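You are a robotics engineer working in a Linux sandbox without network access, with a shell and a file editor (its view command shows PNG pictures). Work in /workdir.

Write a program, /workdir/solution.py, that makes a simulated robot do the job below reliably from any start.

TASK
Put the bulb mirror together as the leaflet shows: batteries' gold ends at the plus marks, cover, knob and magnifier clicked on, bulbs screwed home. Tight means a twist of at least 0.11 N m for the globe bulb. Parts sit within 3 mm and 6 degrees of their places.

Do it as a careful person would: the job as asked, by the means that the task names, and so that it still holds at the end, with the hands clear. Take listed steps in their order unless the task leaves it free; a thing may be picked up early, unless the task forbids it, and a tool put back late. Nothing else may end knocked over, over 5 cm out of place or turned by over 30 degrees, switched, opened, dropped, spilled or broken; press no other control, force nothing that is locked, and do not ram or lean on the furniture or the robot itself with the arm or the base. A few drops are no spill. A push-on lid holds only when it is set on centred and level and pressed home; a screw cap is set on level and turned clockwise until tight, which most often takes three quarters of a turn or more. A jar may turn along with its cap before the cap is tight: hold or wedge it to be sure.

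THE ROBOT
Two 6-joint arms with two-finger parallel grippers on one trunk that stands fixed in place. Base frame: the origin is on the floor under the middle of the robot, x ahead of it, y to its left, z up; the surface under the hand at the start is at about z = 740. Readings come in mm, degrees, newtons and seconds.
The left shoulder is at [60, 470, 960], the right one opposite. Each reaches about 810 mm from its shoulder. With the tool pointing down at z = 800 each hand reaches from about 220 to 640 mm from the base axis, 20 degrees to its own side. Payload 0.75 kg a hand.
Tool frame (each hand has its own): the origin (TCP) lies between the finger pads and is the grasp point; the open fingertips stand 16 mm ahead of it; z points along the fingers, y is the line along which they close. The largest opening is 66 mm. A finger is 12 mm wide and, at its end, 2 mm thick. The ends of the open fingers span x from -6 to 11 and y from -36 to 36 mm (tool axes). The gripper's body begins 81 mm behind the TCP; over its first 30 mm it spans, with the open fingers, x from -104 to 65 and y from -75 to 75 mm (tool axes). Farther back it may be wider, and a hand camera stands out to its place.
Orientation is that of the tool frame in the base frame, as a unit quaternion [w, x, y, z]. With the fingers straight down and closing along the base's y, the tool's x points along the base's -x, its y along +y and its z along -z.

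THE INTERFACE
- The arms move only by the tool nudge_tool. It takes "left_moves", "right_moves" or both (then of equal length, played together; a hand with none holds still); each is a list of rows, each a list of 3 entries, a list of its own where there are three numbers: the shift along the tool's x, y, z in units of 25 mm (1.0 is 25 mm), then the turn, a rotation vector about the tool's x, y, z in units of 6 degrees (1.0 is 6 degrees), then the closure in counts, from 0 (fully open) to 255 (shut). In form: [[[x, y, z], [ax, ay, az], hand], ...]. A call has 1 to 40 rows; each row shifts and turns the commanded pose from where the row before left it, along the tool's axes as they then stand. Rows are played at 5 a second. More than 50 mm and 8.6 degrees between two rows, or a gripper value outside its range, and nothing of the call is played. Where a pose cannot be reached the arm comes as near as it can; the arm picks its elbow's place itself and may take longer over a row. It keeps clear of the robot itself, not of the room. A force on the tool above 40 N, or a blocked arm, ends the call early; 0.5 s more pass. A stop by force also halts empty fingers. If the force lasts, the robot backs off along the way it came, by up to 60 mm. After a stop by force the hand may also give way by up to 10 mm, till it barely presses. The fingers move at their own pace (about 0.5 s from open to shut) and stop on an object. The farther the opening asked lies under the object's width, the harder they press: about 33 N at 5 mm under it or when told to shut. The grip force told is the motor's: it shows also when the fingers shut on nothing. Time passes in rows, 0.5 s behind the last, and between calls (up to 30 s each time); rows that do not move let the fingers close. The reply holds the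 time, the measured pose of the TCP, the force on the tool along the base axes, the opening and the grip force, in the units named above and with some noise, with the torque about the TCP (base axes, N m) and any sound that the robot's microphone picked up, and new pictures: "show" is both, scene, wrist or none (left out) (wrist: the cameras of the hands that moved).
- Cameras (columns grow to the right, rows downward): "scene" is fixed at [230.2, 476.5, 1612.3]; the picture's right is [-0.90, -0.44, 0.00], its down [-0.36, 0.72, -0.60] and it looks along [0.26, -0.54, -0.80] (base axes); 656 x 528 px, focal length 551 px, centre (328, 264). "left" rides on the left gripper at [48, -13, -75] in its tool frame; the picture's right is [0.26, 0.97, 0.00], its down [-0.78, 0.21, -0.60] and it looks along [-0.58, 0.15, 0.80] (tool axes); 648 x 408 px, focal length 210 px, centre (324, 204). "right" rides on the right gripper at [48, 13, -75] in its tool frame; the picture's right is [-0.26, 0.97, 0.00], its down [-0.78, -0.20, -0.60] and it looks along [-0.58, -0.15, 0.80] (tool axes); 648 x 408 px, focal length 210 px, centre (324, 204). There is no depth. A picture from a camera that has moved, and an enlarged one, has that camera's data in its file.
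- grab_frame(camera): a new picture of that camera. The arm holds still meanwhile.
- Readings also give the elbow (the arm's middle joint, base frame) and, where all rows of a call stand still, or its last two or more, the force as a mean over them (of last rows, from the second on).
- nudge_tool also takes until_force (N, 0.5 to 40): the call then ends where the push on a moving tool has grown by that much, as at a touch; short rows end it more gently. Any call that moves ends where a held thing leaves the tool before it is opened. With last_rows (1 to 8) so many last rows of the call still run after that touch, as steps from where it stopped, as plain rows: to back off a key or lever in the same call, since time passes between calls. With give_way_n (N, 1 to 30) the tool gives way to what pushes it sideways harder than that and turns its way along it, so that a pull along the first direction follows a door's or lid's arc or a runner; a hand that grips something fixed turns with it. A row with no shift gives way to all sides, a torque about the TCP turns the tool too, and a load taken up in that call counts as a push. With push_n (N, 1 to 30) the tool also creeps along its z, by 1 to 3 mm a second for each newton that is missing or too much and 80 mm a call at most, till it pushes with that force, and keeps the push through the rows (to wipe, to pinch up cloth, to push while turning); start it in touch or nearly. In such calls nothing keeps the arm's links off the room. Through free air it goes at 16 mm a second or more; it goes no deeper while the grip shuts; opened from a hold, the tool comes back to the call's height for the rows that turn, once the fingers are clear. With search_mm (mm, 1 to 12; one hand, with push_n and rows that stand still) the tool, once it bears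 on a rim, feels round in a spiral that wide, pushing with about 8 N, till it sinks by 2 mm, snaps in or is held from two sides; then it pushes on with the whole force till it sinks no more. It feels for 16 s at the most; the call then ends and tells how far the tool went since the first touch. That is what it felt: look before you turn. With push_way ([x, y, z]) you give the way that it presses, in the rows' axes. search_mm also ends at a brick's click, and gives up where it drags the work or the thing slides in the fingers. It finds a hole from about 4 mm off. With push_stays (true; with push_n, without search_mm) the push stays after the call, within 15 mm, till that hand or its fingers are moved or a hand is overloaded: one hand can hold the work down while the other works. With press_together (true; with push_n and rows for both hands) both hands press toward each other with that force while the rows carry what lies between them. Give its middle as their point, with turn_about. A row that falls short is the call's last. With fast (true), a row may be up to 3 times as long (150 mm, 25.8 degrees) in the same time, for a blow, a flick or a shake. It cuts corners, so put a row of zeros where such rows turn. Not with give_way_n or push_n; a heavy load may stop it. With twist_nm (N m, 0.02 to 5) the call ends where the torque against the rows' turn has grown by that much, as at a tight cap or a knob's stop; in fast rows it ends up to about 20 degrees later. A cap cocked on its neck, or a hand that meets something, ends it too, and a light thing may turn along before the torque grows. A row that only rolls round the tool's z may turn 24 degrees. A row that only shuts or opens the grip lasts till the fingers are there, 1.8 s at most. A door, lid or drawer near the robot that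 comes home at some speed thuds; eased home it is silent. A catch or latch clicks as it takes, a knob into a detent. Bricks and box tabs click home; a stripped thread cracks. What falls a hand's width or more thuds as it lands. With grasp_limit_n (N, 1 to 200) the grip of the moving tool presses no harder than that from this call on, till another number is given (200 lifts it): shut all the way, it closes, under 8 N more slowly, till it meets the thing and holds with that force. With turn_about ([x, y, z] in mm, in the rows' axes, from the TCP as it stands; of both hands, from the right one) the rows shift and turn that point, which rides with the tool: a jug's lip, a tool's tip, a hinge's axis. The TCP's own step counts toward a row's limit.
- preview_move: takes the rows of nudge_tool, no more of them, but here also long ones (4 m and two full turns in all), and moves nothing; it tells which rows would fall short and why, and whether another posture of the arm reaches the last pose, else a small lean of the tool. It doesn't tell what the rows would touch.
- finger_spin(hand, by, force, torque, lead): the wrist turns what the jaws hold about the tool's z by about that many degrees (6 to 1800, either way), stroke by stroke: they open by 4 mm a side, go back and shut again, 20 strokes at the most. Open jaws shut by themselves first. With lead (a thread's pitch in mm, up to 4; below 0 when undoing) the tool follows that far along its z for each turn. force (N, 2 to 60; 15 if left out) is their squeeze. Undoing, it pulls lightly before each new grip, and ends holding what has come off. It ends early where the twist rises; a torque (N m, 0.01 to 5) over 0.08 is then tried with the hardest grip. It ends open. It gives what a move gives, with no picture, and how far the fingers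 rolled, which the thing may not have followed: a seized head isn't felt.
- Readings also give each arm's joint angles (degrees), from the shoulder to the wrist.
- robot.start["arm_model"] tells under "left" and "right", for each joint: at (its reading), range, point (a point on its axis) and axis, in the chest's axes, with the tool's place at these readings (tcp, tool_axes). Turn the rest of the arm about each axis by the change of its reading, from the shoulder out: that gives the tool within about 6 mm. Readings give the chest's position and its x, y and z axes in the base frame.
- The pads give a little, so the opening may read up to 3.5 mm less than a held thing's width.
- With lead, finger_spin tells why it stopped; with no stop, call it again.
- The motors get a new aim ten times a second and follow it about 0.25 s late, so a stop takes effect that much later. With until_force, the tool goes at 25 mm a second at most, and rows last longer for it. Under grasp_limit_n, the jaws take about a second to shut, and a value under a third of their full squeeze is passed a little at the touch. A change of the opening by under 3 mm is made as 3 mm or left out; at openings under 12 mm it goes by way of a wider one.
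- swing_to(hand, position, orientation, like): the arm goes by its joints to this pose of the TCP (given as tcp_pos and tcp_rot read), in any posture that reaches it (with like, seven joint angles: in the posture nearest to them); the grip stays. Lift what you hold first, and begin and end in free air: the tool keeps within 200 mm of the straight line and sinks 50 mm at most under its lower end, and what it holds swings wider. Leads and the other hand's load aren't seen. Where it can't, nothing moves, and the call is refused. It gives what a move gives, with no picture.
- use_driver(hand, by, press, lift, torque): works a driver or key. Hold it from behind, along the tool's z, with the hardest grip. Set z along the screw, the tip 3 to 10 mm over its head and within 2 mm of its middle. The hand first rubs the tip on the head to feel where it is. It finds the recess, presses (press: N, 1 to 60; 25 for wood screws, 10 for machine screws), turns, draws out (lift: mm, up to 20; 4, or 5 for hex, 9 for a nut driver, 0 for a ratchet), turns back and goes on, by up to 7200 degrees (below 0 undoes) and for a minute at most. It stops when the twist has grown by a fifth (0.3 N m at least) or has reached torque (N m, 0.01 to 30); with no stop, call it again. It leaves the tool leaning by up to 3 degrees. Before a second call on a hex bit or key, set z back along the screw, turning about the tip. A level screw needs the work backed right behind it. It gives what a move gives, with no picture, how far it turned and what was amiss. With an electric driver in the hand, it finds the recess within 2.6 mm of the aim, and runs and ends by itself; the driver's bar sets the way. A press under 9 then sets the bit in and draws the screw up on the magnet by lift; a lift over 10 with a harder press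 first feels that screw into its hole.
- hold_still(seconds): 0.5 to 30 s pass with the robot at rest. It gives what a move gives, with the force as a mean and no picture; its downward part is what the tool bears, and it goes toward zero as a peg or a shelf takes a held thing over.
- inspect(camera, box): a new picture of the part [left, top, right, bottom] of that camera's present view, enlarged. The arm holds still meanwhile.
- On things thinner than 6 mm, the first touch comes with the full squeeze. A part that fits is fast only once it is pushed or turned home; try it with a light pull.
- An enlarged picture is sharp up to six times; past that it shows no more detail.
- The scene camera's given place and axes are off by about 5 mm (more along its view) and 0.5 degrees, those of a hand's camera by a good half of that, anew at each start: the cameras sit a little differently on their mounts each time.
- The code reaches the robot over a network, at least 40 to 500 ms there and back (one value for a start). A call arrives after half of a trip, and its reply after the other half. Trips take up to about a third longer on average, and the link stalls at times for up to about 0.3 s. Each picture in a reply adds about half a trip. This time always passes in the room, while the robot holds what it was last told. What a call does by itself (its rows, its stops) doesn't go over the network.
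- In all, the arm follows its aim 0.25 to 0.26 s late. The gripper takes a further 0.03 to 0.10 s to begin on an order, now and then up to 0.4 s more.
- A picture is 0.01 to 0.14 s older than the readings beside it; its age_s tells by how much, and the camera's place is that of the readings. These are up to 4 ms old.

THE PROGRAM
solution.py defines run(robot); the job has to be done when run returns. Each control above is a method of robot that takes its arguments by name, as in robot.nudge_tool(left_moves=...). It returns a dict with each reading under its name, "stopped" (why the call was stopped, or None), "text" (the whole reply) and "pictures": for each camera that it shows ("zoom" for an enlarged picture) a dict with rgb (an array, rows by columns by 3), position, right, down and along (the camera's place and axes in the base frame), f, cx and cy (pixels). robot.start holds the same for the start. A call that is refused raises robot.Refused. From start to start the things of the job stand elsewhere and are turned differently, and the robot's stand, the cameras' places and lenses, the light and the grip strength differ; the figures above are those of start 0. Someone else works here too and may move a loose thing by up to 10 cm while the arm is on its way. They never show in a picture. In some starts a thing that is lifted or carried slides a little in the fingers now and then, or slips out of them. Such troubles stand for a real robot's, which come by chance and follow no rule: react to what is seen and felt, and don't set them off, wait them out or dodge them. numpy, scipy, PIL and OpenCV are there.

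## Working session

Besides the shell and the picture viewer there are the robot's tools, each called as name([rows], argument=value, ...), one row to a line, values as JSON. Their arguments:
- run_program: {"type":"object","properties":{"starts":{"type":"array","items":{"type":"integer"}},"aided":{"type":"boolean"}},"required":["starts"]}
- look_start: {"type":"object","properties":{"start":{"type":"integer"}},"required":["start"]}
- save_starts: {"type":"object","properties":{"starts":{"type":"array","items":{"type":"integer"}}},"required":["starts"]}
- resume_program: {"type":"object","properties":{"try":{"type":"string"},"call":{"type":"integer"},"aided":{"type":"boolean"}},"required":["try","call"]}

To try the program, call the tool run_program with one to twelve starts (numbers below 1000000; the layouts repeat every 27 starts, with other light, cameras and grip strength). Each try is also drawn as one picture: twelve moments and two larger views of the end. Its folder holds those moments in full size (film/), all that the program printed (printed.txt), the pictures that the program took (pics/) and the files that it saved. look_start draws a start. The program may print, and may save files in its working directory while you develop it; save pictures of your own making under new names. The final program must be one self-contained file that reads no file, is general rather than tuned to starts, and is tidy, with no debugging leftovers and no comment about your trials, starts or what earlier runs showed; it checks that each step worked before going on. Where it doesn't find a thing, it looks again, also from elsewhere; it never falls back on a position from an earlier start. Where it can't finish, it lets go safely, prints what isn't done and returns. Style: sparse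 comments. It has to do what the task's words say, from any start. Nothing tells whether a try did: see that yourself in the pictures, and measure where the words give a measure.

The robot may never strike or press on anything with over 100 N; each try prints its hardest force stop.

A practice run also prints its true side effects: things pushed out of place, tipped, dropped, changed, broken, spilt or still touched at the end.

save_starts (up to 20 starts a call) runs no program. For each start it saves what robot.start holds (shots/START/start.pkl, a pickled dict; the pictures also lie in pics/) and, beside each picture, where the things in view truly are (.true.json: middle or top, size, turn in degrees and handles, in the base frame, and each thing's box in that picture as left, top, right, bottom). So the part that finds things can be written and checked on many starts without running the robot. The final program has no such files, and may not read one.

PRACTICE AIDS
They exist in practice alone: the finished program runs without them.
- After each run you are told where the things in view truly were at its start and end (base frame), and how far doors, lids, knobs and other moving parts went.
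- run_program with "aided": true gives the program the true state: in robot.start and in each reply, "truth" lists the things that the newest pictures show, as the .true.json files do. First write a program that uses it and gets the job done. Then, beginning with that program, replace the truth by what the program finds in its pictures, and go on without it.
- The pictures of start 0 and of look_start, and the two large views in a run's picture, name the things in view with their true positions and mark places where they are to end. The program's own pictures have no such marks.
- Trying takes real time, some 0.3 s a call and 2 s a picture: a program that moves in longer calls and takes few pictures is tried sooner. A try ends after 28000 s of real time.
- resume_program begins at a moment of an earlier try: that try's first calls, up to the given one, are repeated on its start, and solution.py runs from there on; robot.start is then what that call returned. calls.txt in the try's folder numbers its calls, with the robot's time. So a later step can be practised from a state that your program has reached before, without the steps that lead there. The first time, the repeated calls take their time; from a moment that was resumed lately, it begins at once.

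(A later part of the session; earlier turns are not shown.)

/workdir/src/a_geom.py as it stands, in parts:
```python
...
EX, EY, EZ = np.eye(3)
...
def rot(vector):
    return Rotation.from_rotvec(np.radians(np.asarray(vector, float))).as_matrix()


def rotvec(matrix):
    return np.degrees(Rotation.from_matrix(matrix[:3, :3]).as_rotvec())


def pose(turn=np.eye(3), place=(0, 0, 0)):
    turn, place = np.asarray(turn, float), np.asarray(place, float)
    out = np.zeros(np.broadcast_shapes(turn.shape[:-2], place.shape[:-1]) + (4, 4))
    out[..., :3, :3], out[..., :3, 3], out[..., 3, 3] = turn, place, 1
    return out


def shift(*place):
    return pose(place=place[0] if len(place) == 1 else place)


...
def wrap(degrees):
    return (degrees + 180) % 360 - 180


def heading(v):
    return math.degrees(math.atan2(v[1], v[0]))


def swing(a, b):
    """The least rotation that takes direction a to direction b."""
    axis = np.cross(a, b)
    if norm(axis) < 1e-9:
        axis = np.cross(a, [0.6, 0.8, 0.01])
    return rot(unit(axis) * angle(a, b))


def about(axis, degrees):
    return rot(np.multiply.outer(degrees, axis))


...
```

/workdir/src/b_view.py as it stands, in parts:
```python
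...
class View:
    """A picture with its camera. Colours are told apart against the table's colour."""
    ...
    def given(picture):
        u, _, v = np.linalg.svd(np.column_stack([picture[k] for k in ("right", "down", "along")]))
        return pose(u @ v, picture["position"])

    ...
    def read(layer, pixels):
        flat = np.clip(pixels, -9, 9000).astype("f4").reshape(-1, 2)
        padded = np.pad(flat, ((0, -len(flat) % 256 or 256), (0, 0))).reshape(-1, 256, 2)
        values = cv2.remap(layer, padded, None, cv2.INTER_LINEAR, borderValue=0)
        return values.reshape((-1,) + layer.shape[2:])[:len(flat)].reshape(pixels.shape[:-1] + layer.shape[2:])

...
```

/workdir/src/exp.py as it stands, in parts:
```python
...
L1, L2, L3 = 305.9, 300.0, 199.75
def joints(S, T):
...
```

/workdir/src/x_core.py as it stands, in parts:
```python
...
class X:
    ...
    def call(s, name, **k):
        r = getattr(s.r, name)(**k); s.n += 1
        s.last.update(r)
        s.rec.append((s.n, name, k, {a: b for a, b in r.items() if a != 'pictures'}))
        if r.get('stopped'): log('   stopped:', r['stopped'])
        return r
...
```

View /tmp/a.png

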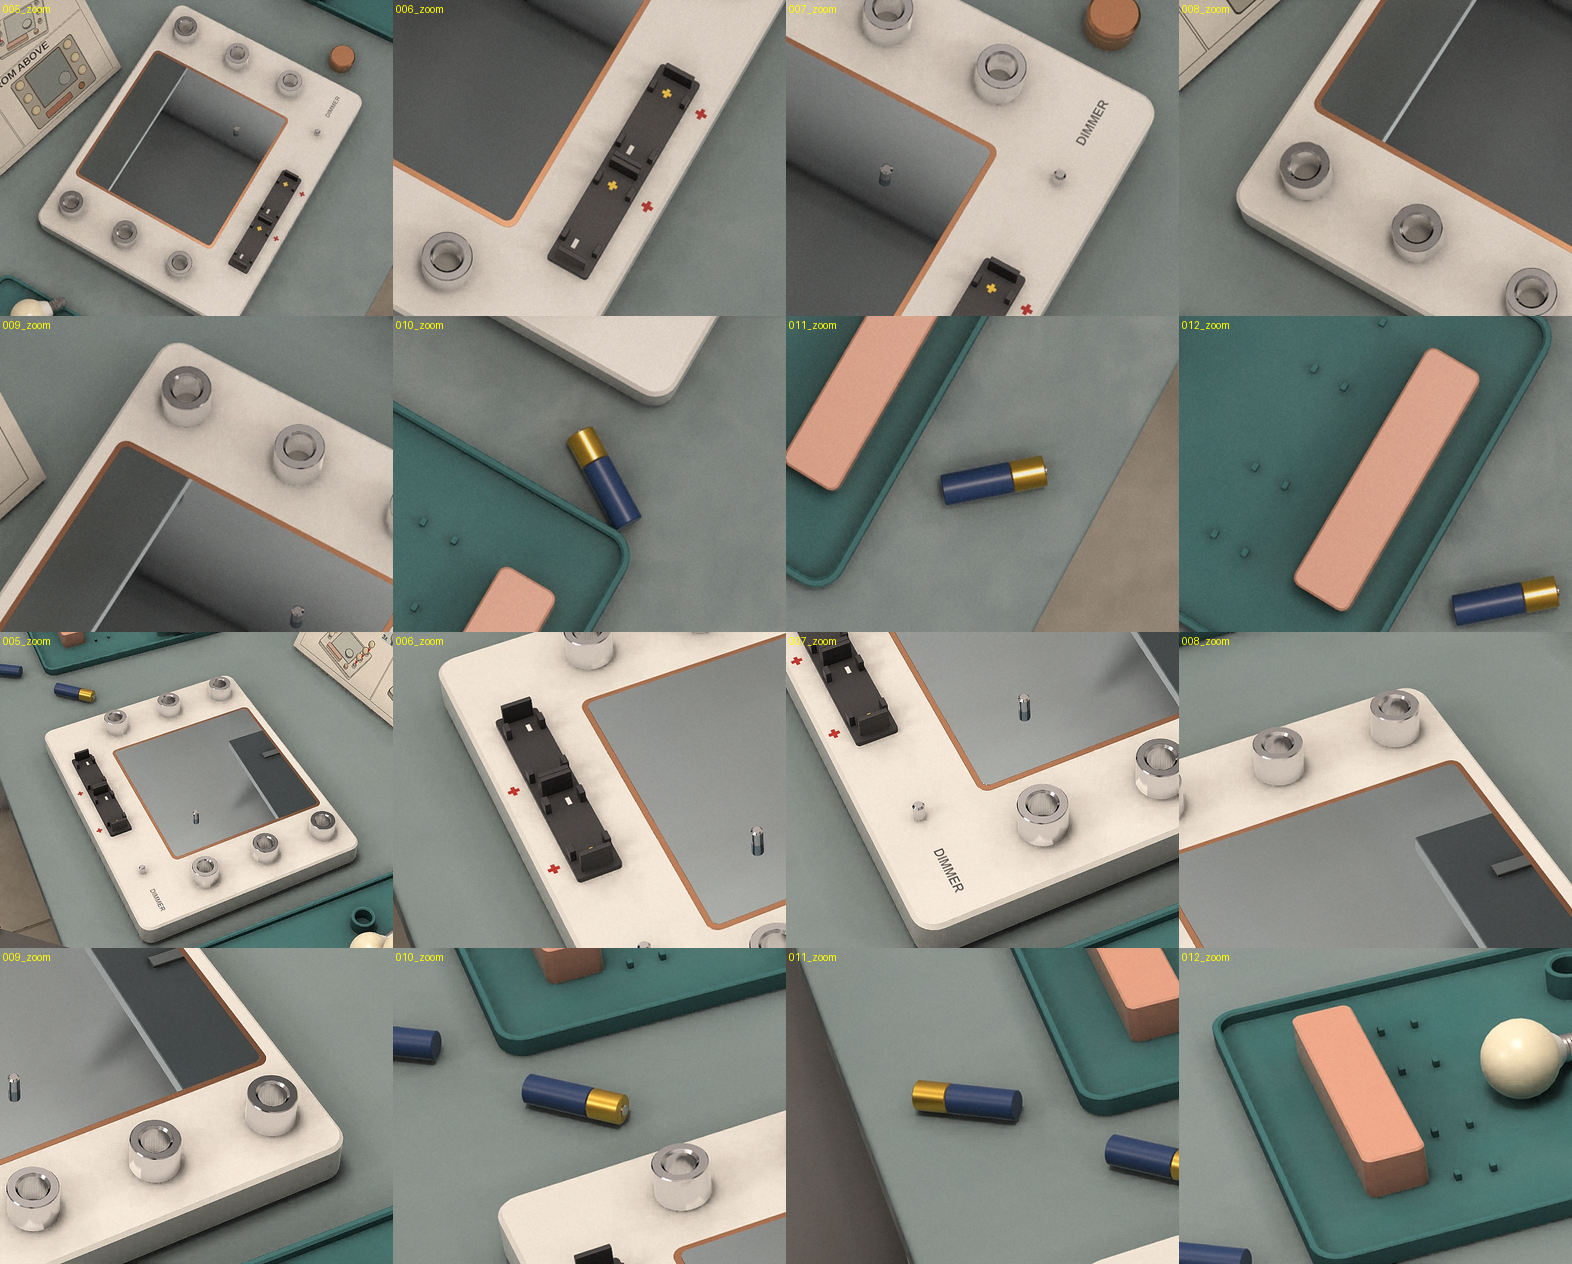

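```bash
cd /workdir; cat > tools/kin2.py <<'E'
import pickle
exec(open('src/a_geom.py').read())
np.set_printoptions(precision=2,suppress=True,linewidth=200)
res=pickle.load(open('/tmp/cal.pkl','rb'))
for j in range(6):
  print('joint',j)
  for s,(M,rec) in res.items():
   for h in ('left','right'):
        R=[r for r in rec if r['h']==h]; X=[]
        for r in R:
            qs=r['qs'][:,j]; d=np.diff(qs); t=0
            for v in d[::-1]:
                if t*v<0 and abs(v)>0.02: break
                t+=v
            q=r['q']; reach=305.9*np.sin(np.radians(q[1]))+300*np.cos(np.radians(q[1]+90-q[2]))
            load={1:(np.hypot(*(r['T'][:2,3]-[60,470 if h=='left' else -470]))*.3+.7*reach-450)/100, 2:(300*np.cos(np.radians(q[1]+90-q[2]))+60*(r['T'][:2,2]@about(EZ,q[0])[:2,0])-290)/100,4:r['T'][:2,2]@about(EZ,q[0])[:2,0]}.get(j,0)
            X.append((t,wrap(q[j]-qs[-1]),load))
        X=np.array(X); out=''
        for sg in (1,-1):
            Y=X[X[:,0]*sg>(2.2 if j==1 else 1.3)]
            A=np.column_stack([np.ones(len(Y)),Y[:,2]]); c=np.linalg.lstsq(A,Y[:,1],rcond=None)[0]
            out+=f'  dir{sg:+d} n={len(Y):2d} c={c} sd={np.std(Y[:,1]-A@c):.3f}'
        print('  ',s,h[0],out)
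E
python tools/kin2.py
```

```text
joint 0
   0 l   dir+1 n=10 c=[0.02 0.  ] sd=0.201  dir-1 n=10 c=[0.16 0.  ] sd=0.093
   0 r   dir+1 n=10 c=[-0.04  0.  ] sd=0.107  dir-1 n=13 c=[0.08 0.  ] sd=0.299
   24 l   dir+1 n= 6 c=[0.12 0.  ] sd=0.319  dir-1 n=12 c=[0.18 0.  ] sd=0.064
   24 r   dir+1 n=13 c=[-0.1  0. ] sd=0.066  dir-1 n= 9 c=[0.07 0.  ] sd=0.259
   15 l   dir+1 n= 8 c=[0.06 0.  ] sd=0.283  dir-1 n=13 c=[0.12 0.  ] sd=0.055
   15 r   dir+1 n= 8 c=[-0.12  0.  ] sd=0.042  dir-1 n=12 c=[0.06 0.  ] sd=0.348
joint 1
   0 l   dir+1 n=13 c=[-1.35  0.91] sd=0.233  dir-1 n= 6 c=[1.7  0.36] sd=0.177
   0 r   dir+1 n=12 c=[-0.4 -0.3] sd=0.120  dir-1 n=10 c=[1.37 0.59] sd=0.102
   24 l   dir+1 n=10 c=[-1.39  0.86] sd=0.217  dir-1 n= 6 c=[1.22 0.79] sd=0.124
   24 r   dir+1 n=11 c=[-0.51  0.25] sd=0.151  dir-1 n= 8 c=[1.54 0.38] sd=0.058
   15 l   dir+1 n= 9 c=[-1.38  0.9 ] sd=0.170  dir-1 n= 8 c=[1.56 0.42] sd=0.115
   15 r   dir+1 n=10 c=[-0.55  0.26] sd=0.200  dir-1 n=11 c=[1.69 0.34] sd=0.098
joint 2
   0 l   dir+1 n=19 c=[-0.1   0.46] sd=0.530  dir-1 n=13 c=[0.22 2.46] sd=0.291
   0 r   dir+1 n=11 c=[-0.72 -0.78] sd=0.347  dir-1 n=11 c=[0.14 0.23] sd=0.128
   24 l   dir+1 n=16 c=[ 0.23 -0.42] sd=0.529  dir-1 n=14 c=[0.33 1.79] sd=0.285
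   24 r   dir+1 n=12 c=[-0.34  0.22] sd=0.370  dir-1 n=11 c=[0.14 0.07] sd=0.258
   15 l   dir+1 n=14 c=[-0.24  2.51] sd=0.361  dir-1 n=11 c=[0.47 0.94] sd=0.381
   15 r   dir+1 n=11 c=[-0.09  0.64] sd=0.382  dir-1 n=12 c=[0.54 1.57] sd=0.302
joint 3
   0 l   dir+1 n=10 c=[-0.35  0.  ] sd=0.338  dir-1 n=11 c=[0.05 0.  ] sd=0.213
   0 r   dir+1 n=11 c=[0.17 0.  ] sd=0.238  dir-1 n=12 c=[0.37 0.  ] sd=0.286
   24 l   dir+1 n=10 c=[-0.29  0.  ] sd=0.384  dir-1 n=11 c=[0.09 0.  ] sd=0.157
   24 r   dir+1 n= 8 c=[0.1 0. ] sd=0.067  dir-1 n=10 c=[0.22 0.  ] sd=0.268
   15 l   dir+1 n=12 c=[-0.07  0.  ] sd=0.391  dir-1 n= 9 c=[0.19 0.  ] sd=0.211
   15 r   dir+1 n= 9 c=[0.35 0.  ] sd=0.315  dir-1 n=11 c=[0.59 0.  ] sd=0.316
joint 4
   0 l   dir+1 n=21 c=[-0.07  0.77] sd=0.331  dir-1 n=13 c=[-0.13  1.74] sd=0.243
   0 r   dir+1 n=17 c=[-0.37  0.56] sd=0.300  dir-1 n=16 c=[0.11 0.4 ] sd=0.176
   24 l   dir+1 n=17 c=[0.02 0.5 ] sd=0.369  dir-1 n=17 c=[0.16 1.38] sd=0.189
   24 r   dir+1 n=18 c=[-0.31  0.03] sd=0.337  dir-1 n=13 c=[0.09 0.38] sd=0.128
   15 l   dir+1 n=19 c=[ 0.27 -0.85] sd=0.306  dir-1 n=15 c=[0.22 0.82] sd=0.254
   15 r   dir+1 n=17 c=[-0.06  0.05] sd=0.167  dir-1 n=14 c=[0.27 0.45] sd=0.214
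joint 5
   0 l   dir+1 n=14 c=[-0.07  0.  ] sd=0.301  dir-1 n= 9 c=[0.57 0.  ] sd=0.231
   0 r   dir+1 n=13 c=[-0.28  0.  ] sd=0.379  dir-1 n=14 c=[0.09 0.  ] sd=0.426
   24 l   dir+1 n=14 c=[-0.12  0.  ] sd=0.339  dir-1 n= 9 c=[0.48 0.  ] sd=0.370
   24 r   dir+1 n=12 c=[-0.3  0. ] sd=0.175  dir-1 n=13 c=[0.08 0.  ] sd=0.427
   15 l   dir+1 n=13 c=[-0.19  0.  ] sd=0.478  dir-1 n=11 c=[0.23 0.  ] sd=0.321
   15 r   dir+1 n=13 c=[-0.4  0. ] sd=0.288  dir-1 n=11 c=[-0.1  0. ] sd=0.394
```

```bash
cd /workdir; cat > tools/kin2.py <<'E'
import pickle
exec(open('src/a_geom.py').read())
exec(open('src/exp.py').read().split('def run')[0])
from scipy.optimize import least_squares
np.set_printoptions(precision=2,suppress=True,linewidth=200)
SS = dict(left=np.array([60, 470, 960.]), right=np.array([60, -470, 960.]))
def fk(S,q):
    e=S+about(EZ,q[0])@about(EY,q[1])@EZ*L1
    B=about(EZ,q[0])@about(EY,q[1]+90-q[2]); w=e+B@EX*L2
    R=B@about(EX,q[3])@about(EY,q[4]+90)@about(EZ,q[5])
    return pose(R,w+R[:,2]*L3)
res=pickle.load(open('/tmp/cal.pkl','rb'))
for s,(M,rec) in res.items():
   for h in ('left','right'):
        R=[r for r in rec if r['h']==h]; S=SS[h]
        T=[];ld=[]
        for r in R:
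            tt=[]
            for j in range(6):
                d=np.diff(r['qs'][:,j]); t=0
                for v in d[::-1]:
                    if t*v<0 and abs(v)>0.02: break
                    t+=v
                tt.append(t)
            T.append(tt); q=r['q']; a=305.9*np.sin(np.radians(q[1])); b=300*np.cos(np.radians(q[1]+90-q[2])); c=200*r['T'][:2,2]@about(EZ,q[0])[:2,0]
            side=200*r['T'][:2,2]@about(EZ,q[0])[:2,1]
            ld.append([0,(a+.6*b+.2*c-400)/100,(b+.35*c-290)/100,side/100,c/100,0])
        T=np.array(T); ld=np.array(ld); ok=abs(T)>np.array([1,2.5,1.5,1.5,1.5,1.5]); sg=np.sign(T)
        C=[fk(S,r['qs'][-1]) for r in R]; Q=np.array([r['q'] for r in R]); P0=fk(S,R[0]['qs'][0])
        def f(p,full=False):
            E=shift(P0[:3,3])@pose(rot(p[:3]),p[3:6])@shift(-P0[:3,3])
            e=wrap(Q-np.array([joints(S,E@c) for c in C]))
            k=p[6:].reshape(4,6)
            r=(e-(k[0]+k[1]*ld-sg*(k[2]+k[3]*ld)))*ok
            if full: return r
            return np.r_[r.ravel()*10,p[:3]/1,p[3:6]/10,k[0]*[30,1,1,30,3,30],k[1],k[3]]
        o=least_squares(f,np.zeros(30),loss='soft_l1'); k=o.x[6:].reshape(4,6)
        print(s,h,'E',o.x[:6],'start rot',rotvec(P0[:3,:3]@np.diag([-1,1,-1])),P0[:3,3]); print('   sag',k[0],k[1],'\n   band',k[2],k[3],'rms',np.sqrt((f(o.x,1)**2).sum(0)/ok.sum(0)))
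E
python tools/kin2.py
```

```text
0 left E [-0.89 -0.58 -0.01  0.26  0.36  3.86] start rot [ 0.46  0.34 -0.  ] [ 313.9  164.3 1056.9]
   sag [ 0.    1.06 -0.07  0.    0.25  0.07] [-0.    0.67 -0.19 -0.19  0.29  0.  ] 
   band [0.11 1.29 0.35 0.17 0.   0.3 ] [-0.   -0.15  0.09 -0.03  0.26  0.  ] rms [0.1  0.2  0.4  0.13 0.27 0.16]
0 right E [ 0.59 -0.55  0.09 -1.82 -0.57  4.73] start rot [-0.46  0.46 -0.  ] [ 330.5 -126.8 1024. ]
   sag [0.   1.42 0.13 0.01 0.13 0.02] [ 0.    0.29 -0.09 -0.08  0.18 -0.  ] 
   band [0.13 1.15 0.35 0.17 0.26 0.29] [-0.    0.45  0.65 -0.11 -0.    0.  ] rms [0.14 0.13 0.23 0.14 0.24 0.25]
24 left E [-1.01 -0.58  0.17  0.12 -0.52  7.42] start rot [ 0.46  0.34 -0.11] [ 330.9  125.9 1007.9]
   sag [ 0.    1.22 -0.14  0.04 -0.    0.19] [ 0.    0.71 -0.81 -0.26  0.33  0.  ] 
   band [0.15 1.28 0.3  0.1  0.1  0.27] [-0.   -0.01  0.18 -0.04  0.28  0.  ] rms [0.06 0.16 0.37 0.16 0.26 0.19]
24 right E [ 0.83 -0.98  0.09  0.    0.53  6.56] start rot [-0.46  0.57  0.11] [ 319.7 -150.8 1016.4]
   sag [ 0.    1.44 -0.51  0.03 -0.    0.02] [ 0.    0.32 -0.12 -0.17  0.06  0.  ] 
   band [0.16 1.1  0.35 0.17 0.3  0.26] [ 0.    0.19  0.33 -0.14 -0.12  0.  ] rms [0.06 0.13 0.25 0.12 0.23 0.13]
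15 left E [-0.93 -0.88  0.17  0.01 -0.45  7.16] start rot [ 0.46  0.46 -0.11] [ 324.9  141.3 1029. ]
   sag [ 0.    1.3  -0.27  0.01  0.19  0.05] [-0.    0.51 -0.62 -0.35 -0.06  0.  ] 
   band [0.11 1.27 0.53 0.1  0.02 0.17] [ 0.   -0.05 -1.21  0.03  0.35  0.  ] rms [0.05 0.13 0.25 0.14 0.2  0.23]
15 right E [ 1.16 -0.75  0.01 -0.64  0.27  9.15] start rot [-0.69  0.34 -0.  ] [ 337.8 -107.3 1026.7]
   sag [ 0.    1.64 -0.15  0.01  0.11  0.  ] [ 0.    0.27 -0.13 -0.33  0.08 -0.  ] 
   band [0.18 1.12 0.4  0.12 0.22 0.11] [0.   0.22 1.16 0.05 0.11 0.  ] rms [0.08 0.15 0.27 0.1  0.16 0.13]
```

```bash
cd /workdir; cat > src/exp.py <<'E'
import pickle
L1, L2, L3 = 305.9, 300.0, 199.75
SS = dict(left=np.array([60, 470, 960.]), right=np.array([60, -470, 960.]))
def joints(S, T):
    w = T[:3, 3] - L3 * T[:3, 2] - S; d = min(norm(w), L1 + L2 - .01)
    az = math.atan2(w[1], w[0]); el = math.acos((L1**2 + L2**2 - d*d) / 2 / L1 / L2)
    sh = math.atan2(math.hypot(*w[:2]), w[2]) - math.acos((L1**2 + d*d - L2**2) / 2 / L1 / d)
    az, sh, el = np.degrees([az, sh, el])
    M = (about(EZ, az) @ about(EY, sh + 90 - el)).T @ T[:3, :3]
    j5, j6 = np.degrees([math.atan2(M[1, 2], -M[2, 2]), math.acos(M[0, 2])])
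    N = (about(EX, j5) @ about(EY, j6 + 90)).T @ M
    return np.array([az, sh, el, j5, j6, heading(N[:, 0])])
def fk(S,q):
    e=S+about(EZ,q[0])@about(EY,q[1])@EZ*L1
    B=about(EZ,q[0])@about(EY,q[1]+90-q[2]); w=e+B@EX*L2
    R=B@about(EX,q[3])@about(EY,q[4]+90)@about(EZ,q[5])
    return pose(R,w+R[:,2]*L3)
def build(S, p, z, roll):
    T = pose(swing(EZ, z), p); return T @ pose(about(EZ, roll - joints(S, T)[5]))
def meas(r, h):
    q = r[h + '_tcp_rot']; return pose(Rotation.from_quat([*q[1:], q[0]]).as_matrix(), r[h + '_tcp_pos'])
def run(robot):
    np.set_printoptions(precision=2,suppress=True,linewidth=200)
    L=open('log.txt','w'); h='right'; S=SS[h]; rec=[]
    T=build(S,[480,-200,860],-EZ,40); q=Rotation.from_matrix(T[:3,:3]).as_quat(); q0=joints(S,T)
    r=robot.swing_to(hand=h,position=list(T[:3,3]),orientation=[q[3],*q[:3]])
    print(r['text'],file=L); print(joints(S,meas(r,h))-q0,meas(r,h)[:3,3]-T[:3,3],file=L)
    for t in (0.5,1,3,10):
        r=robot.hold_still(seconds=t); print(t,joints(S,meas(r,h))-q0,meas(r,h)[:3,3]-T[:3,3],file=L)
    print(r['text'],file=L)
    print(robot.preview_move(right_moves=[[[0,0,0],[0,0,0],0]])['text'],file=L)
    cmd=T; qc=q0.copy()
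    for j in range(6):
        st=.3 if j==1 else .15
        for sg,n in ((1,10),(-1,16),(1,14),(-1,8)):
            out=[]
            for k in range(n):
                qc[j]+=sg*st; B=fk(S,qc); D=inv(cmd)@B; cmd=B
                r=robot.nudge_tool(right_moves=[[list(D[:3,3]/25),list(rotvec(D)/6),0]])
                e=joints(S,meas(r,h))-qc; out.append(e[j]); rec.append((j,qc.copy(),joints(S,meas(r,h)),r['right_wrist_force'],r['time_s']))
            print(j,sg,np.array(out),'|',e,r['right_wrist_force'],file=L)
    print(r['text'],file=L)
    pickle.dump(rec,open('rec.pkl','wb'))
E
cat src/a_geom.py src/exp.py > solution.py
```

```text
(no output)
```

run_program(starts=[0], aided=true)

```text
start 0: the program ran to its end; ended at 306 s after 294 calls; force stops 0; side effects: none; picture: runs/011_start0/film.png
truly, at the start (base frame, mm): bulb mirror middle [525.0, -100.0, 762.0], turned -90.0 degrees; battery middle [347.0, 133.0, 747.0], turned -170.0 degrees; battery middle [491.0, 73.0, 747.0], turned 1.0 degrees; battery cover middle [437.0, 219.0, 756.0], turned 106.0 degrees; dimmer knob middle [386.0, -294.0, 748.0], turned -58.0 degrees; round magnifier middle [506.0, -521.0, 755.0], turned 7.0 degrees; globe bulb middle [526.0, 309.0, 762.0], turned 63.0 degrees; globe bulb middle [595.0, 297.0, 760.0], turned 105.0 degrees; globe bulb middle [587.0, 152.0, 775.0], turned -85.0 degrees; globe bulb middle [543.0, -378.0, 760.0], turned -85.0 degrees; globe bulb middle [521.0, -449.0, 760.0], turned -173.0 degrees; globe bulb middle [580.0, -515.0, 775.0], turned -85.0 degrees; battery tray middle [536.0, 213.0, 749.0], turned -85.0 degrees
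truly, at the end (base frame, mm): bulb mirror middle [525.0, -100.0, 762.0], turned -90.0 degrees; battery middle [347.0, 133.0, 747.0], turned -170.0 degrees; battery middle [491.0, 73.0, 747.0], turned 1.0 degrees; battery cover middle [437.0, 219.0, 756.0], turned 106.0 degrees; dimmer knob middle [386.0, -294.0, 748.0], turned -58.0 degrees; round magnifier middle [506.0, -521.0, 755.0], turned 7.0 degrees; globe bulb middle [526.0, 309.0, 762.0], turned 63.0 degrees; globe bulb middle [595.0, 297.0, 760.0], turned 105.0 degrees; globe bulb middle [587.0, 152.0, 775.0], turned -85.0 degrees; globe bulb middle [543.0, -378.0, 760.0], turned -85.0 degrees; globe bulb middle [521.0, -449.0, 760.0], turned -173.0 degrees; globe bulb middle [580.0, -515.0, 775.0], turned -85.0 degrees; bulb tray middle [530.0, -454.0, 749.0], turned -85.0 degrees; mirror leaflet middle [846.0, -89.0, 873.0], turned -91.0 degrees; battery tray middle [536.0, 213.0, 749.0], turned -85.0 degrees
```

```bash
cd /workdir; cat runs/011*/log.txt
```

```text
time_s: 1.3
left_tcp_pos: [314.2, 164.5, 1056.9]
left_tcp_rot: [-0.003, 0.0, 1.0, 0.004]
left_wrist_force: [0.1, 0.3, 0.2]
left_wrist_torque: [-0.01, 0.05, -0.03]
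left_width: 66.1
left_finger_force: 0.1
left_joint angles: [50.3, 7.8, 0.0, 80.8, -0.1, 92.1, 50.2]
left_elbow: [124.1, 392.9, 1249.1]
right_tcp_pos: [477.2, -199.0, 858.1]
right_tcp_rot: [-0.005, 0.062, 0.998, -0.002]
right_wrist_force: [-0.1, 0.5, 1.5]
right_wrist_torque: [-0.03, 0.1, -0.05]
right_width: 66.1
right_finger_force: 0.0
right_joint angles: [32.9, 35.2, 0.0, 76.9, 0.2, 68.6, 39.9]
right_elbow: [246.1, -349.0, 1171.0]
chest position: [-0.0, -0.2, 959.9]
chest axes: [[1.0, 0.0, 0.0], [0.0, 1.0, 0.0], [0.0, 0.0, 1.0]]
[ 0.21  0.2  -0.04  0.17  0.36 -0.01] [-2.8  1.  -1.9]
0.5 [ 0.14  0.39 -0.09  0.07  0.19 -0.04] [-2.3  0.2 -3.8]
1 [ 0.09  0.46 -0.04  0.14  0.26 -0.12] [-2.3  0.  -4.2]
3 [ 0.05  0.48 -0.12  0.14  0.15 -0.16] [-2.2 -0.4 -4.8]
10 [ 0.01  0.65 -0.16  0.11  0.11 -0.07] [-2.3 -0.9 -6.4]
time_s: 19.0
left_tcp_pos: [314.0, 164.2, 1056.9]
left_tcp_rot: [-0.003, 0.001, 1.0, 0.005]
left_wrist_force: [-0.5, -1.0, 0.0]
left_mean force: [-0.12, 0.2, -0.05]
left_wrist_torque: [-0.01, 0.03, -0.01]
left_width: 66.1
left_finger_force: 0.1
left_joint angles: [50.3, 7.8, 0.0, 80.7, -0.1, 92.1, 50.2]
left_elbow: [124.1, 392.9, 1249.1]
right_tcp_pos: [477.7, -200.9, 853.6]
right_tcp_rot: [-0.007, 0.063, 0.998, -0.004]
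right_wrist_force: [-1.4, 0.1, 0.9]
right_mean force: [-0.83, -0.45, 0.95]
right_wrist_torque: [-0.05, 0.16, -0.04]
right_width: 66.1
right_finger_force: 0.0
right_joint angles: [32.7, 35.7, 0.0, 77.0, 0.2, 68.3, 39.8]
right_elbow: [248.0, -349.0, 1168.9]
chest position: [-0.0, -0.2, 959.9]
chest axes: [[1.0, 0.0, 0.0], [0.0, 1.0, 0.0], [0.0, 0.0, 1.0]]
every row is in reach
0 1 [-0.13 -0.09 -0.08 -0.11 -0.2  -0.26 -0.12 -0.17 -0.18 -0.09] | [-0.09  0.69 -0.41  0.03 -0.12  0.09] [-1.8, -2.2, 0.0]
0 -1 [0.06 0.05 0.06 0.11 0.23 0.18 0.09 0.07 0.14 0.22 0.28 0.23 0.26 0.34 0.23 0.28] | [ 0.28  0.86 -0.21 -0.02  0.07  0.14] [0.4, 0.4, 0.0]
0 1 [ 0.12 -0.04 -0.09 -0.12 -0.22 -0.2  -0.19 -0.03 -0.11 -0.11 -0.14 -0.19 -0.16 -0.23] | [-0.23  0.95 -0.27 -0.1   0.    0.16] [-1.1, -0.9, -0.9]
0 -1 [-0.07  0.08  0.16  0.17  0.14  0.2   0.2   0.3 ] | [ 0.3   0.99 -0.25 -0.11 -0.02  0.18] [-0.4, 0.0, -0.3]
1 1 [0.75 0.42 0.2  0.5  0.26 0.24 0.54 0.43 0.29 0.62] | [ 0.12  0.62 -0.16 -0.03  0.23  0.1 ] [-4.7, -2.8, 0.4]
1 -1 [0.87 1.18 1.51 1.81 2.14 2.38 2.59 2.71 2.93 2.74 2.97 2.56 2.72 2.75 2.95 2.59] | [-0.02  2.59 -0.1   0.09  0.19 -0.09] [4.3, 2.7, -1.9]
1 1 [2.31 1.89 1.65 1.3  0.95 0.72 0.43 0.46 0.57 0.57 0.38 0.3  0.56 0.34] | [ 0.06  0.34 -0.21 -0.05  0.07 -0.07] [-1.1, -0.9, 2.0]
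1 -1 [0.58 0.92 1.21 1.51 1.81 2.09 2.4  2.58] | [ 0.08  2.58 -0.2   0.   -0.07  0.04] [4.9, 4.4, -1.1]
2 1 [-0.3  -0.52 -0.38 -0.03 -0.05 -0.22 -0.25 -0.43 -0.49 -0.63] | [ 0.05  2.36 -0.63  0.09  0.16  0.09] [-0.7, 1.2, -1.9]
2 -1 [-0.47 -0.31 -0.41 -0.29 -0.13  0.03  0.04 -0.07 -0.    0.01  0.2   0.35  0.55  0.43  0.29  0.31] | [ 0.15  1.93  0.31 -0.14 -0.    0.16] [2.5, 1.6, 0.0]
2 1 [ 0.11  0.04 -0.07 -0.2  -0.3  -0.29 -0.42 -0.53 -0.29 -0.38 -0.47 -0.58 -0.32 -0.37] | [ 0.09  1.87 -0.37 -0.01  0.11  0.16] [-2.4, -1.4, -1.2]
2 -1 [-0.28 -0.09  0.01  0.01 -0.   -0.04 -0.17 -0.02] | [ 0.    1.72 -0.02  0.08 -0.08  0.04] [4.3, 2.0, -0.7]
3 1 [-0.07 -0.04 -0.19 -0.27 -0.25 -0.39 -0.27 -0.25 -0.22 -0.19] | [ 0.01  1.61 -0.36 -0.19 -0.16  0.15] [2.3, 1.1, -0.1]
3 -1 [-0.04  0.11  0.18  0.16  0.31  0.56  0.03  0.18  0.26  0.41 -0.06  0.08  0.23  0.48  0.08  0.06] | [-0.07  1.5  -0.3   0.06  0.05 -0.01] [0.0, -0.3, -0.5]
3 1 [-0.09 -0.14 -0.19 -0.34 -0.49 -0.32 -0.44 -0.32 -0.1  -0.04 -0.19 -0.27 -0.25 -0.2 ] | [-0.03  1.41  0.07 -0.2   0.11  0.  ] [1.2, 0.8, 0.8]
3 -1 [-0.05  0.1   0.25  0.4   0.03  0.18  0.33  0.38] | [-0.01  1.39  0.03  0.38  0.09 -0.08] [0.0, 1.2, 0.1]
4 1 [-0.07 -0.08 -0.18 -0.35 -0.2  -0.31 -0.47 -0.03 -0.14 -0.19] | [ 0.08  1.32 -0.22 -0.19 -0.19  0.11] [-3.1, -1.3, 0.0]
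4 -1 [0.01 0.25 0.02 0.16 0.32 0.31 0.49 0.5  0.2  0.35 0.04 0.17 0.32 0.4  0.38 0.42] | [0.09 1.4  0.   0.12 0.42 0.12] [0.1, 1.5, 0.8]
4 1 [ 0.17 -0.12 -0.16 -0.17 -0.32 -0.47 -0.43 -0.62 -0.59 -0.   -0.14 -0.02 -0.14 -0.16] | [ 0.03  1.34 -0.17  0.03 -0.16 -0.02] [3.4, 1.4, 0.5]
4 -1 [-0.04  0.11  0.22  0.3   0.33  0.5   0.28  0.08] | [ 0.03  1.26 -0.29 -0.09  0.08  0.14] [0.3, -0.7, 0.2]
5 1 [-0.01 -0.16 -0.34 -0.5  -0.14 -0.29 -0.1  -0.25 -0.32 -0.02] | [ 0.07  1.32 -0.05  0.11  0.28 -0.02] [-2.1, -1.3, -0.7]
5 -1 [ 0.06  0.21 -0.11  0.08  0.22  0.01  0.16  0.31  0.11  0.15  0.06  0.2   0.34  0.33  0.48  0.46] | [ 0.04  1.28 -0.13 -0.07  0.06  0.46] [1.3, 0.3, -0.1]
5 1 [ 0.32  0.13  0.05 -0.1   0.17 -0.07 -0.22 -0.33 -0.04 -0.19 -0.42 -0.12 -0.19 -0.  ] | [ 0.02  1.29 -0.11  0.13  0.09 -0.  ] [1.3, 0.2, 0.2]
5 -1 [ 0.15 -0.04  0.09  0.32  0.22  0.37  0.3   0.32] | [ 0.04  1.31 -0.1   0.04 -0.02  0.32] [0.8, 1.6, 1.2]
time_s: 305.6
left_tcp_pos: [314.0, 164.1, 1056.6]
left_tcp_rot: [-0.002, 0.0, 1.0, 0.005]
left_wrist_force: [-0.2, -0.8, -0.4]
left_wrist_torque: [-0.02, 0.01, 0.01]
left_width: 66.1
left_finger_force: 0.1
left_joint angles: [50.4, 7.9, 0.0, 80.7, -0.2, 92.0, 50.3]
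left_elbow: [124.1, 392.9, 1249.1]
right_tcp_pos: [477.3, -201.2, 848.1]
right_tcp_rot: [-0.01, 0.066, 0.998, -0.007]
right_wrist_force: [0.8, 1.6, 1.2]
right_wrist_torque: [-0.01, 0.08, -0.02]
right_width: 66.1
right_finger_force: 0.1
right_joint angles: [32.8, 36.3, 0.0, 77.0, 0.1, 68.2, 40.3]
right_elbow: [250.1, -348.1, 1165.8]
right joints allow a turn about the tool's z of: [130.0, -210.0]
chest position: [-0.0, -0.2, 959.9]
chest axes: [[1.0, 0.0, 0.0], [0.0, 1.0, 0.0], [0.0, 0.0, 1.0]]
```

```bash
cd /workdir
python - <<'E'
import pickle,numpy as np,json
np.set_printoptions(precision=1,suppress=True,linewidth=200)
for s in range(27):
    d=pickle.load(open(f'shots/{s}/start.pkl','rb'))
    if s==0:
        print(d.keys()); print(d['arm_model']['right']); print({k:v for k,v in d['pictures']['right'].items() if k!='rgb'})
    t=json.load(open(f'shots/{s}/pics/000_scene.true.json')); t=t if isinstance(t,list) else t['things']
    m=[x for x in t if x['name']=='bulb mirror'][0]
    print(s,d['chest position'],d['chest axes'][0],m['centre'],m['yaw'],[ (x['name'][:9],x['tilt']) for x in t if x['tilt'] and 'bulb' not in x['name']],np.array(d['pictures']['scene']['position']))
E
```

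```text
dict_keys(['stopped', 'text', 'time_s', 'left_tcp_pos', 'left_tcp_rot', 'left_wrist_force', 'left_wrist_torque', 'left_width', 'left_finger_force', 'left_joint angles', 'left_elbow', 'right_tcp_pos', 'right_tcp_rot', 'right_wrist_force', 'right_wrist_torque', 'right_width', 'right_finger_force', 'right_joint angles', 'right_elbow', 'chest position', 'chest axes', 'pictures', 'arm_model'])
{'at': [51.72, 15.89, 0.0, 75.76, 0.1, 89.08, 51.63], 'range': [[-175.0, 175.0], [-104.0, 70.0], [0.0, 0.0], [2.0, 178.0], [-175.0, 175.0], [-105.0, 126.0], [-175.0, 175.0]], 'point': [[60.0, -470.0, -48.1], [60.0, -470.0, 0.0], [60.0, -470.0, 0.0], [146.4, -360.6, 272.2], [270.2, -203.6, 266.5], [332.2, -125.2, 263.6], [331.2, -126.1, 158.9]], 'axis': [[0.0, 0.0, 1.0], [-0.785, 0.6196, 0.0], [0.0, 0.0, 0.0], [-0.785, 0.6196, 0.0], [0.6193, 0.7846, -0.0287], [-0.7849, 0.6196, 0.0017], [-0.0091, -0.0088, -0.9999]], 'slides': [False, False, False, False, False, False, False], 'tcp': [330.4, -126.9, 63.9], 'tool_axes': [[-1.0, -0.0006, 0.0083], [-0.0007, 1.0, -0.0088], [-0.0083, -0.0088, -0.9999]]}
{'position': array([ 282.7, -113.7, 1099.2]), 'right': array([ 0.3,  1. , -0. ]), 'down': array([ 0.8, -0.2,  0.6]), 'along': array([ 0.6, -0.2, -0.8]), 'f': 210.2, 'cx': 324.0, 'cy': 204.0, 'age_s': 0.116}
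0 [-0.0, -0.2, 959.9] [1.0, 0.0, 0.0] [525.0, -100.0, 762.0] -90.0 [] [ 230.2  476.5 1612.3]
1 [-0.0, 0.1, 960.0] [1.0, -0.0002, 0.0] [523.0, -117.0, 762.0] -88.0 [('battery', 11)] [ 139.   312.3 1753.4]
2 [-0.1, 0.0, 960.0] [1.0, -0.0002, 0.0] [525.0, -100.0, 762.0] -90.0 [('battery', 11)] [ 256.7 -701.2 1569.3]
3 [0.1, 0.1, 960.0] [1.0, 0.0, 0.0] [510.0, -118.0, 762.0] -174.0 [('battery', 6)] [ 302.1 -253.5 1840.9]
4 [-0.1, -0.0, 960.1] [1.0, 0.0, 0.0] [538.0, -70.0, 762.0] 87.0 [('battery', 11)] [ 157.   430.1 1655.8]
5 [-0.1, 0.1, 960.0] [1.0, 0.0, 0.0] [519.0, -107.0, 762.0] -91.0 [('battery', 11)] [ 116.9  269.  2201.7]
6 [0.1, -0.2, 959.7] [1.0, 0.0, 0.0] [514.0, -119.0, 762.0] -87.0 [('battery', 11)] [  89.8  317.2 1703.3]
7 [0.2, 0.1, 960.2] [1.0, 0.0, 0.0] [525.0, -100.0, 762.0] -112.0 [] [  12.1 -739.1 1388.3]
8 [0.0, -0.0, 960.1] [1.0, -0.0002, 0.0] [524.0, -127.0, 762.0] -5.0 [('battery', 11)] [ 207.3  470.7 1652.8]
9 [0.2, 0.0, 959.9] [1.0, 0.0, 0.0] [557.0, -49.0, 762.0] -88.0 [('battery', 34)] [ -66.1 -668.9 1972.8]
10 [-0.0, 0.1, 960.1] [1.0, -0.0002, 0.0] [575.0, -100.0, 762.0] -90.0 [] [ 395.1  270.5 1779.3]
11 [0.1, 0.1, 959.9] [1.0, -0.0002, 0.0] [552.0, -123.0, 762.0] 8.0 [('round mag', 1)] [ 165.8 -768.1 1508.4]
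12 [0.1, -0.1, 960.0] [1.0, -0.0002, 0.0] [549.0, -113.0, 762.0] 18.0 [] [ 309.9  485.1 1662.4]
13 [0.0, 0.2, 960.1] [1.0, -0.0002, 0.0] [618.0, -102.0, 762.0] -80.0 [('battery', 5)] [ 342.1  460.9 1581.6]
14 [0.0, 0.1, 960.1] [1.0, 0.0, 0.0] [510.0, -110.0, 762.0] -92.0 [('battery', 11), ('round mag', 1)] [ 318.   478.8 1654.5]
15 [-0.0, 0.1, 960.1] [1.0, -0.0002, 0.0] [525.0, -50.0, 762.0] -90.0 [('battery', 34)] [ 324.3  538.2 1632.2]
16 [-0.1, 0.2, 959.9] [1.0, -0.0002, 0.0] [501.0, -134.0, 762.0] 177.0 [('battery', 11)] [ 211.5  483.8 1664.9]
17 [0.2, -0.0, 959.8] [1.0, -0.0002, 0.0] [592.0, -103.0, 762.0] -91.0 [('battery', 34)] [ 359.4  468.7 1647.8]
18 [-0.1, 0.1, 960.2] [1.0, -0.0002, 0.0] [492.0, -129.0, 762.0] -96.0 [('battery', 11)] [  39.7 -511.5 1684.2]
19 [-0.1, -0.1, 960.1] [1.0, 0.0, 0.0] [523.0, -97.0, 762.0] -95.0 [('battery', 56)] [ 302.7  438.6 1710.1]
20 [-0.0, -0.0, 960.0] [1.0, -0.0002, 0.0] [597.0, -102.0, 762.0] -90.0 [] [ 257.6 -605.7 1727. ]
21 [0.2, 0.1, 960.0] [1.0, -0.0002, 0.0] [504.0, -144.0, 762.0] 13.0 [] [ 308.  -761.1 1531.1]
22 [-0.0, 0.1, 960.0] [1.0, -0.0002, 0.0] [477.0, -133.0, 762.0] -88.0 [] [ 229.6 -775.6 1490.5]
23 [0.1, -0.1, 959.9] [1.0, 0.0, 0.0] [562.0, -91.0, 762.0] -93.0 [('battery', 5), ('battery', 11)] [-142.  -665.7 1406. ]
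24 [-0.1, 0.0, 960.0] [1.0, -0.0002, 0.0] [485.0, -101.0, 762.0] -92.0 [('battery', 5)] [  99.    83.8 2175.2]
25 [0.1, 0.1, 959.9] [1.0, -0.0002, 0.0] [525.0, -50.0, 762.0] -90.0 [('battery', 11)] [-320.  -677.3 1776.4]
26 [-0.1, -0.1, 959.7] [1.0, -0.0002, 0.0] [484.0, -101.0, 762.0] 87.0 [('battery', 11), ('battery', 56)] [ 387.6  480.8 1680.2]
```

```bash
cd /workdir; python - <<'E'
import pickle,json
exec(open('src/a_geom.py').read()); exec(open('src/b_view.py').read())
np.set_printoptions(precision=4,suppress=True,linewidth=200)
for h in ('left','right'):
    A=[]
    for s in range(27):
        d=pickle.load(open(f'shots/{s}/start.pkl','rb')); q=d[h+'_tcp_rot']
        T=pose(Rotation.from_quat([*q[1:],q[0]]).as_matrix(),d[h+'_tcp_pos']); p=d['pictures'][h]
        M=inv(T)@View.given(p); A.append(np.r_[rotvec(M),M[:3,3],p['f']])
    A=np.array(A); print(h,A.mean(0),A.std(0))
print({k:v for k,v in p.items() if k!='rgb'})
print(open('runs/009_start10/pics/004_scene.json').read()); print(open('runs/009_start10/pics/006_zoom.json').read())
m,rec=pickle.load(open('runs/010_start0/cal.pkl','rb'))
for r in rec[2:8]:
    if r['pic'] is not None: M=inv(r['T'])@View.given(r['pic']); print(np.r_[rotvec(M),M[:3,3]])
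E
grep -n -i -B2 -A12 "joint angles" runs/008_start0/calls.txt | head -30; head -c 600 runs/011_start0/calls.txt
```

```text
left [-31.1799 -23.956   72.445   48.1069 -12.7049 -74.3828 210.2   ] [0.0719 0.0763 0.0679 0.5632 0.5556 0.1848 0.    ]
right [-25.6721 -33.3897 100.8004  48.2535  12.7517 -74.9105 210.2   ] [0.0986 0.0835 0.0562 0.2    0.187  0.167  0.    ]
{'position': array([ 267.2, -149.2, 1141.6]), 'right': array([ 0.2549,  0.9669, -0.009 ]), 'down': array([ 0.7792, -0.1999,  0.5941]), 'along': array([ 0.5726, -0.1585, -0.8044]), 'f': 210.2, 'cx': 324.0, 'cy': 204.0, 'age_s': 0.047}
{"position": [395.1, 270.5, 1779.3], "right": [-0.8626, -0.5058, 0.0], "down": [-0.4827, 0.8232, -0.2989], "along": [0.1512, -0.2579, -0.9543], "f": 477.6, "cx": 328.0, "cy": 264.0, "age_s": 0.084}
{"position": [395.1, 270.5, 1779.3], "right": [-0.8626, -0.5058, 0.0], "down": [-0.4827, 0.8232, -0.2989], "along": [0.1512, -0.2579, -0.9543], "f": 3527.1, "cx": 44.4, "cy": 348.6, "age_s": 0.126}
[-31.0773 -23.8811  72.4935  49.0343 -12.9609 -74.3556]
[-31.0582 -23.9025  72.4022  48.5763 -13.4309 -74.6837]
[-31.1508 -23.9743  72.3817  48.4802 -13.3283 -74.9802]
[-31.1704 -23.9478  72.3446  49.1527 -13.1221 -74.7967]
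[-31.1152 -24.0601  72.441   48.1466 -13.5402 -74.4819]
1 1.3 s swing_to
2 2.6 s hold_still
3 4.4 s hold_still
4 8.2 s hold_still
5 19.0 s hold_still
6 19.3 s preview_move
7 20.3 s nudge_tool
8 21.2 s nudge_tool
9 22.2 s nudge_tool
10 23.3 s nudge_tool
11 24.2 s nudge_tool
12 25.2 s nudge_tool
13 26.2 s nudge_tool
14 27.2 s nudge_tool
15 28.2 s nudge_tool
16 29.2 s nudge_tool
17 30.2 s nudge_tool
18 31.1 s nudge_tool
19 32.2 s nudge_tool
20 33.3 s nudge_tool
21 34.2 s nudge_tool
22 35.2 s nudge_tool
23 36.2 s nudge_tool
24 37.2 s nudge_tool
25 38.1 s nudge_tool
26 39.1 s nudge_tool
27 40.1 s nudge_tool
28 41.1 s nudge_tool
29 42.1 s nudge_tool
30 4
```

```bash
cd /workdir; python - <<'E'
import pickle,json
exec(open('src/a_geom.py').read()); exec(open('src/b_view.py').read())
np.set_printoptions(precision=2,suppress=True,linewidth=200)
MOUNT={h:pose(np.array([[-.2562*s,-.7757,-.5768],[.9666,-.2053*s,-.1531*s],[0,-.5968,.8024]]),(48.2,12.75*s,-74.8)) for h,s in (('left',-1),('right',1))}
for s in (0,24,15):
  m,rec=pickle.load(open(f'runs/010_start{s}/cal.pkl','rb'))
  for h in MOUNT:
    A=[];B=[]
    for r in rec:
        if r['pic'] is not None and r['h']==h:
            T=View.given(r['pic'])@inv(MOUNT[h]); A.append(np.r_[T[:3,3]-r['T'][:3,3],rotvec(T[:3,:3]@r['T'][:3,:3].T)]); B.append((inv(r['T'])@T)[:3,3])
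    A=np.array(A); B=np.array(B); print(s,h,A.mean(0),A.std(0),'tool',B.mean(0),B.std(0))
for h in MOUNT:
  print(h)
  for s in range(0,27,3):
        d=pickle.load(open(f'shots/{s}/start.pkl','rb')); q=d[h+'_tcp_rot']
        T=View.given(d['pictures'][h])@inv(MOUNT[h]); print(T[:3,3]-d[h+'_tcp_pos'],end=' ')
  print()
E
```

```text
0 left [-0.68  0.48 -0.44  0.02  0.04  0.02] [0.16 0.15 0.17 0.05 0.04 0.05] tool [ 0.4  -0.3   0.14] [0.55 0.58 0.22]
0 right [-0.05 -0.16  0.21 -0.    0.04  0.04] [0.16 0.15 0.14 0.05 0.05 0.05] tool [ 0.03  0.02 -0.21] [0.18 0.2  0.15]
24 left [ 0.4  -0.92 -0.35 -0.08 -0.07 -0.1 ] [0.13 0.23 0.13 0.05 0.06 0.04] tool [-0.29 -0.06  0.64] [0.53 0.63 0.17]
24 right [ 0.23  0.08  0.23 -0.07 -0.07 -0.07] [0.16 0.13 0.23 0.05 0.03 0.04] tool [-0.02  0.   -0.15] [0.24 0.28 0.22]
15 left [-0.79  0.2  -0.4  -0.02 -0.01 -0.02] [0.17 0.14 0.17 0.04 0.06 0.05] tool [ 0.28 -0.17  0.17] [0.59 0.62 0.2 ]
15 right [ 0.06 -0.09  0.25 -0.01 -0.01 -0.01] [0.19 0.16 0.12 0.04 0.06 0.05] tool [ 0.06  0.06 -0.24] [0.18 0.21 0.12]
left
[-0.54  0.49 -0.64] [ 0.64  0.57 -0.63] [-0.54  0.71 -0.4 ] [-0.29 -0.78 -0.33] [-0.34  0.65 -0.6 ] [-0.91  0.2  -0.27] [ 0.84 -0.18 -0.64] [ 0.12  0.5  -0.26] [ 0.69 -0.81 -0.49] 
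right
[-0.25 -0.21  0.08] [ 0.06  0.28 -0.02] [-0.02 -0.29 -0.24] [-0.06 -0.03  0.37] [-0.36 -0.07  0.03] [-0.02 -0.18  0.31] [-0.14  0.11  0.22] [-0.28  0.09  0.01] [ 0.46 -0.13  0.31] 
```

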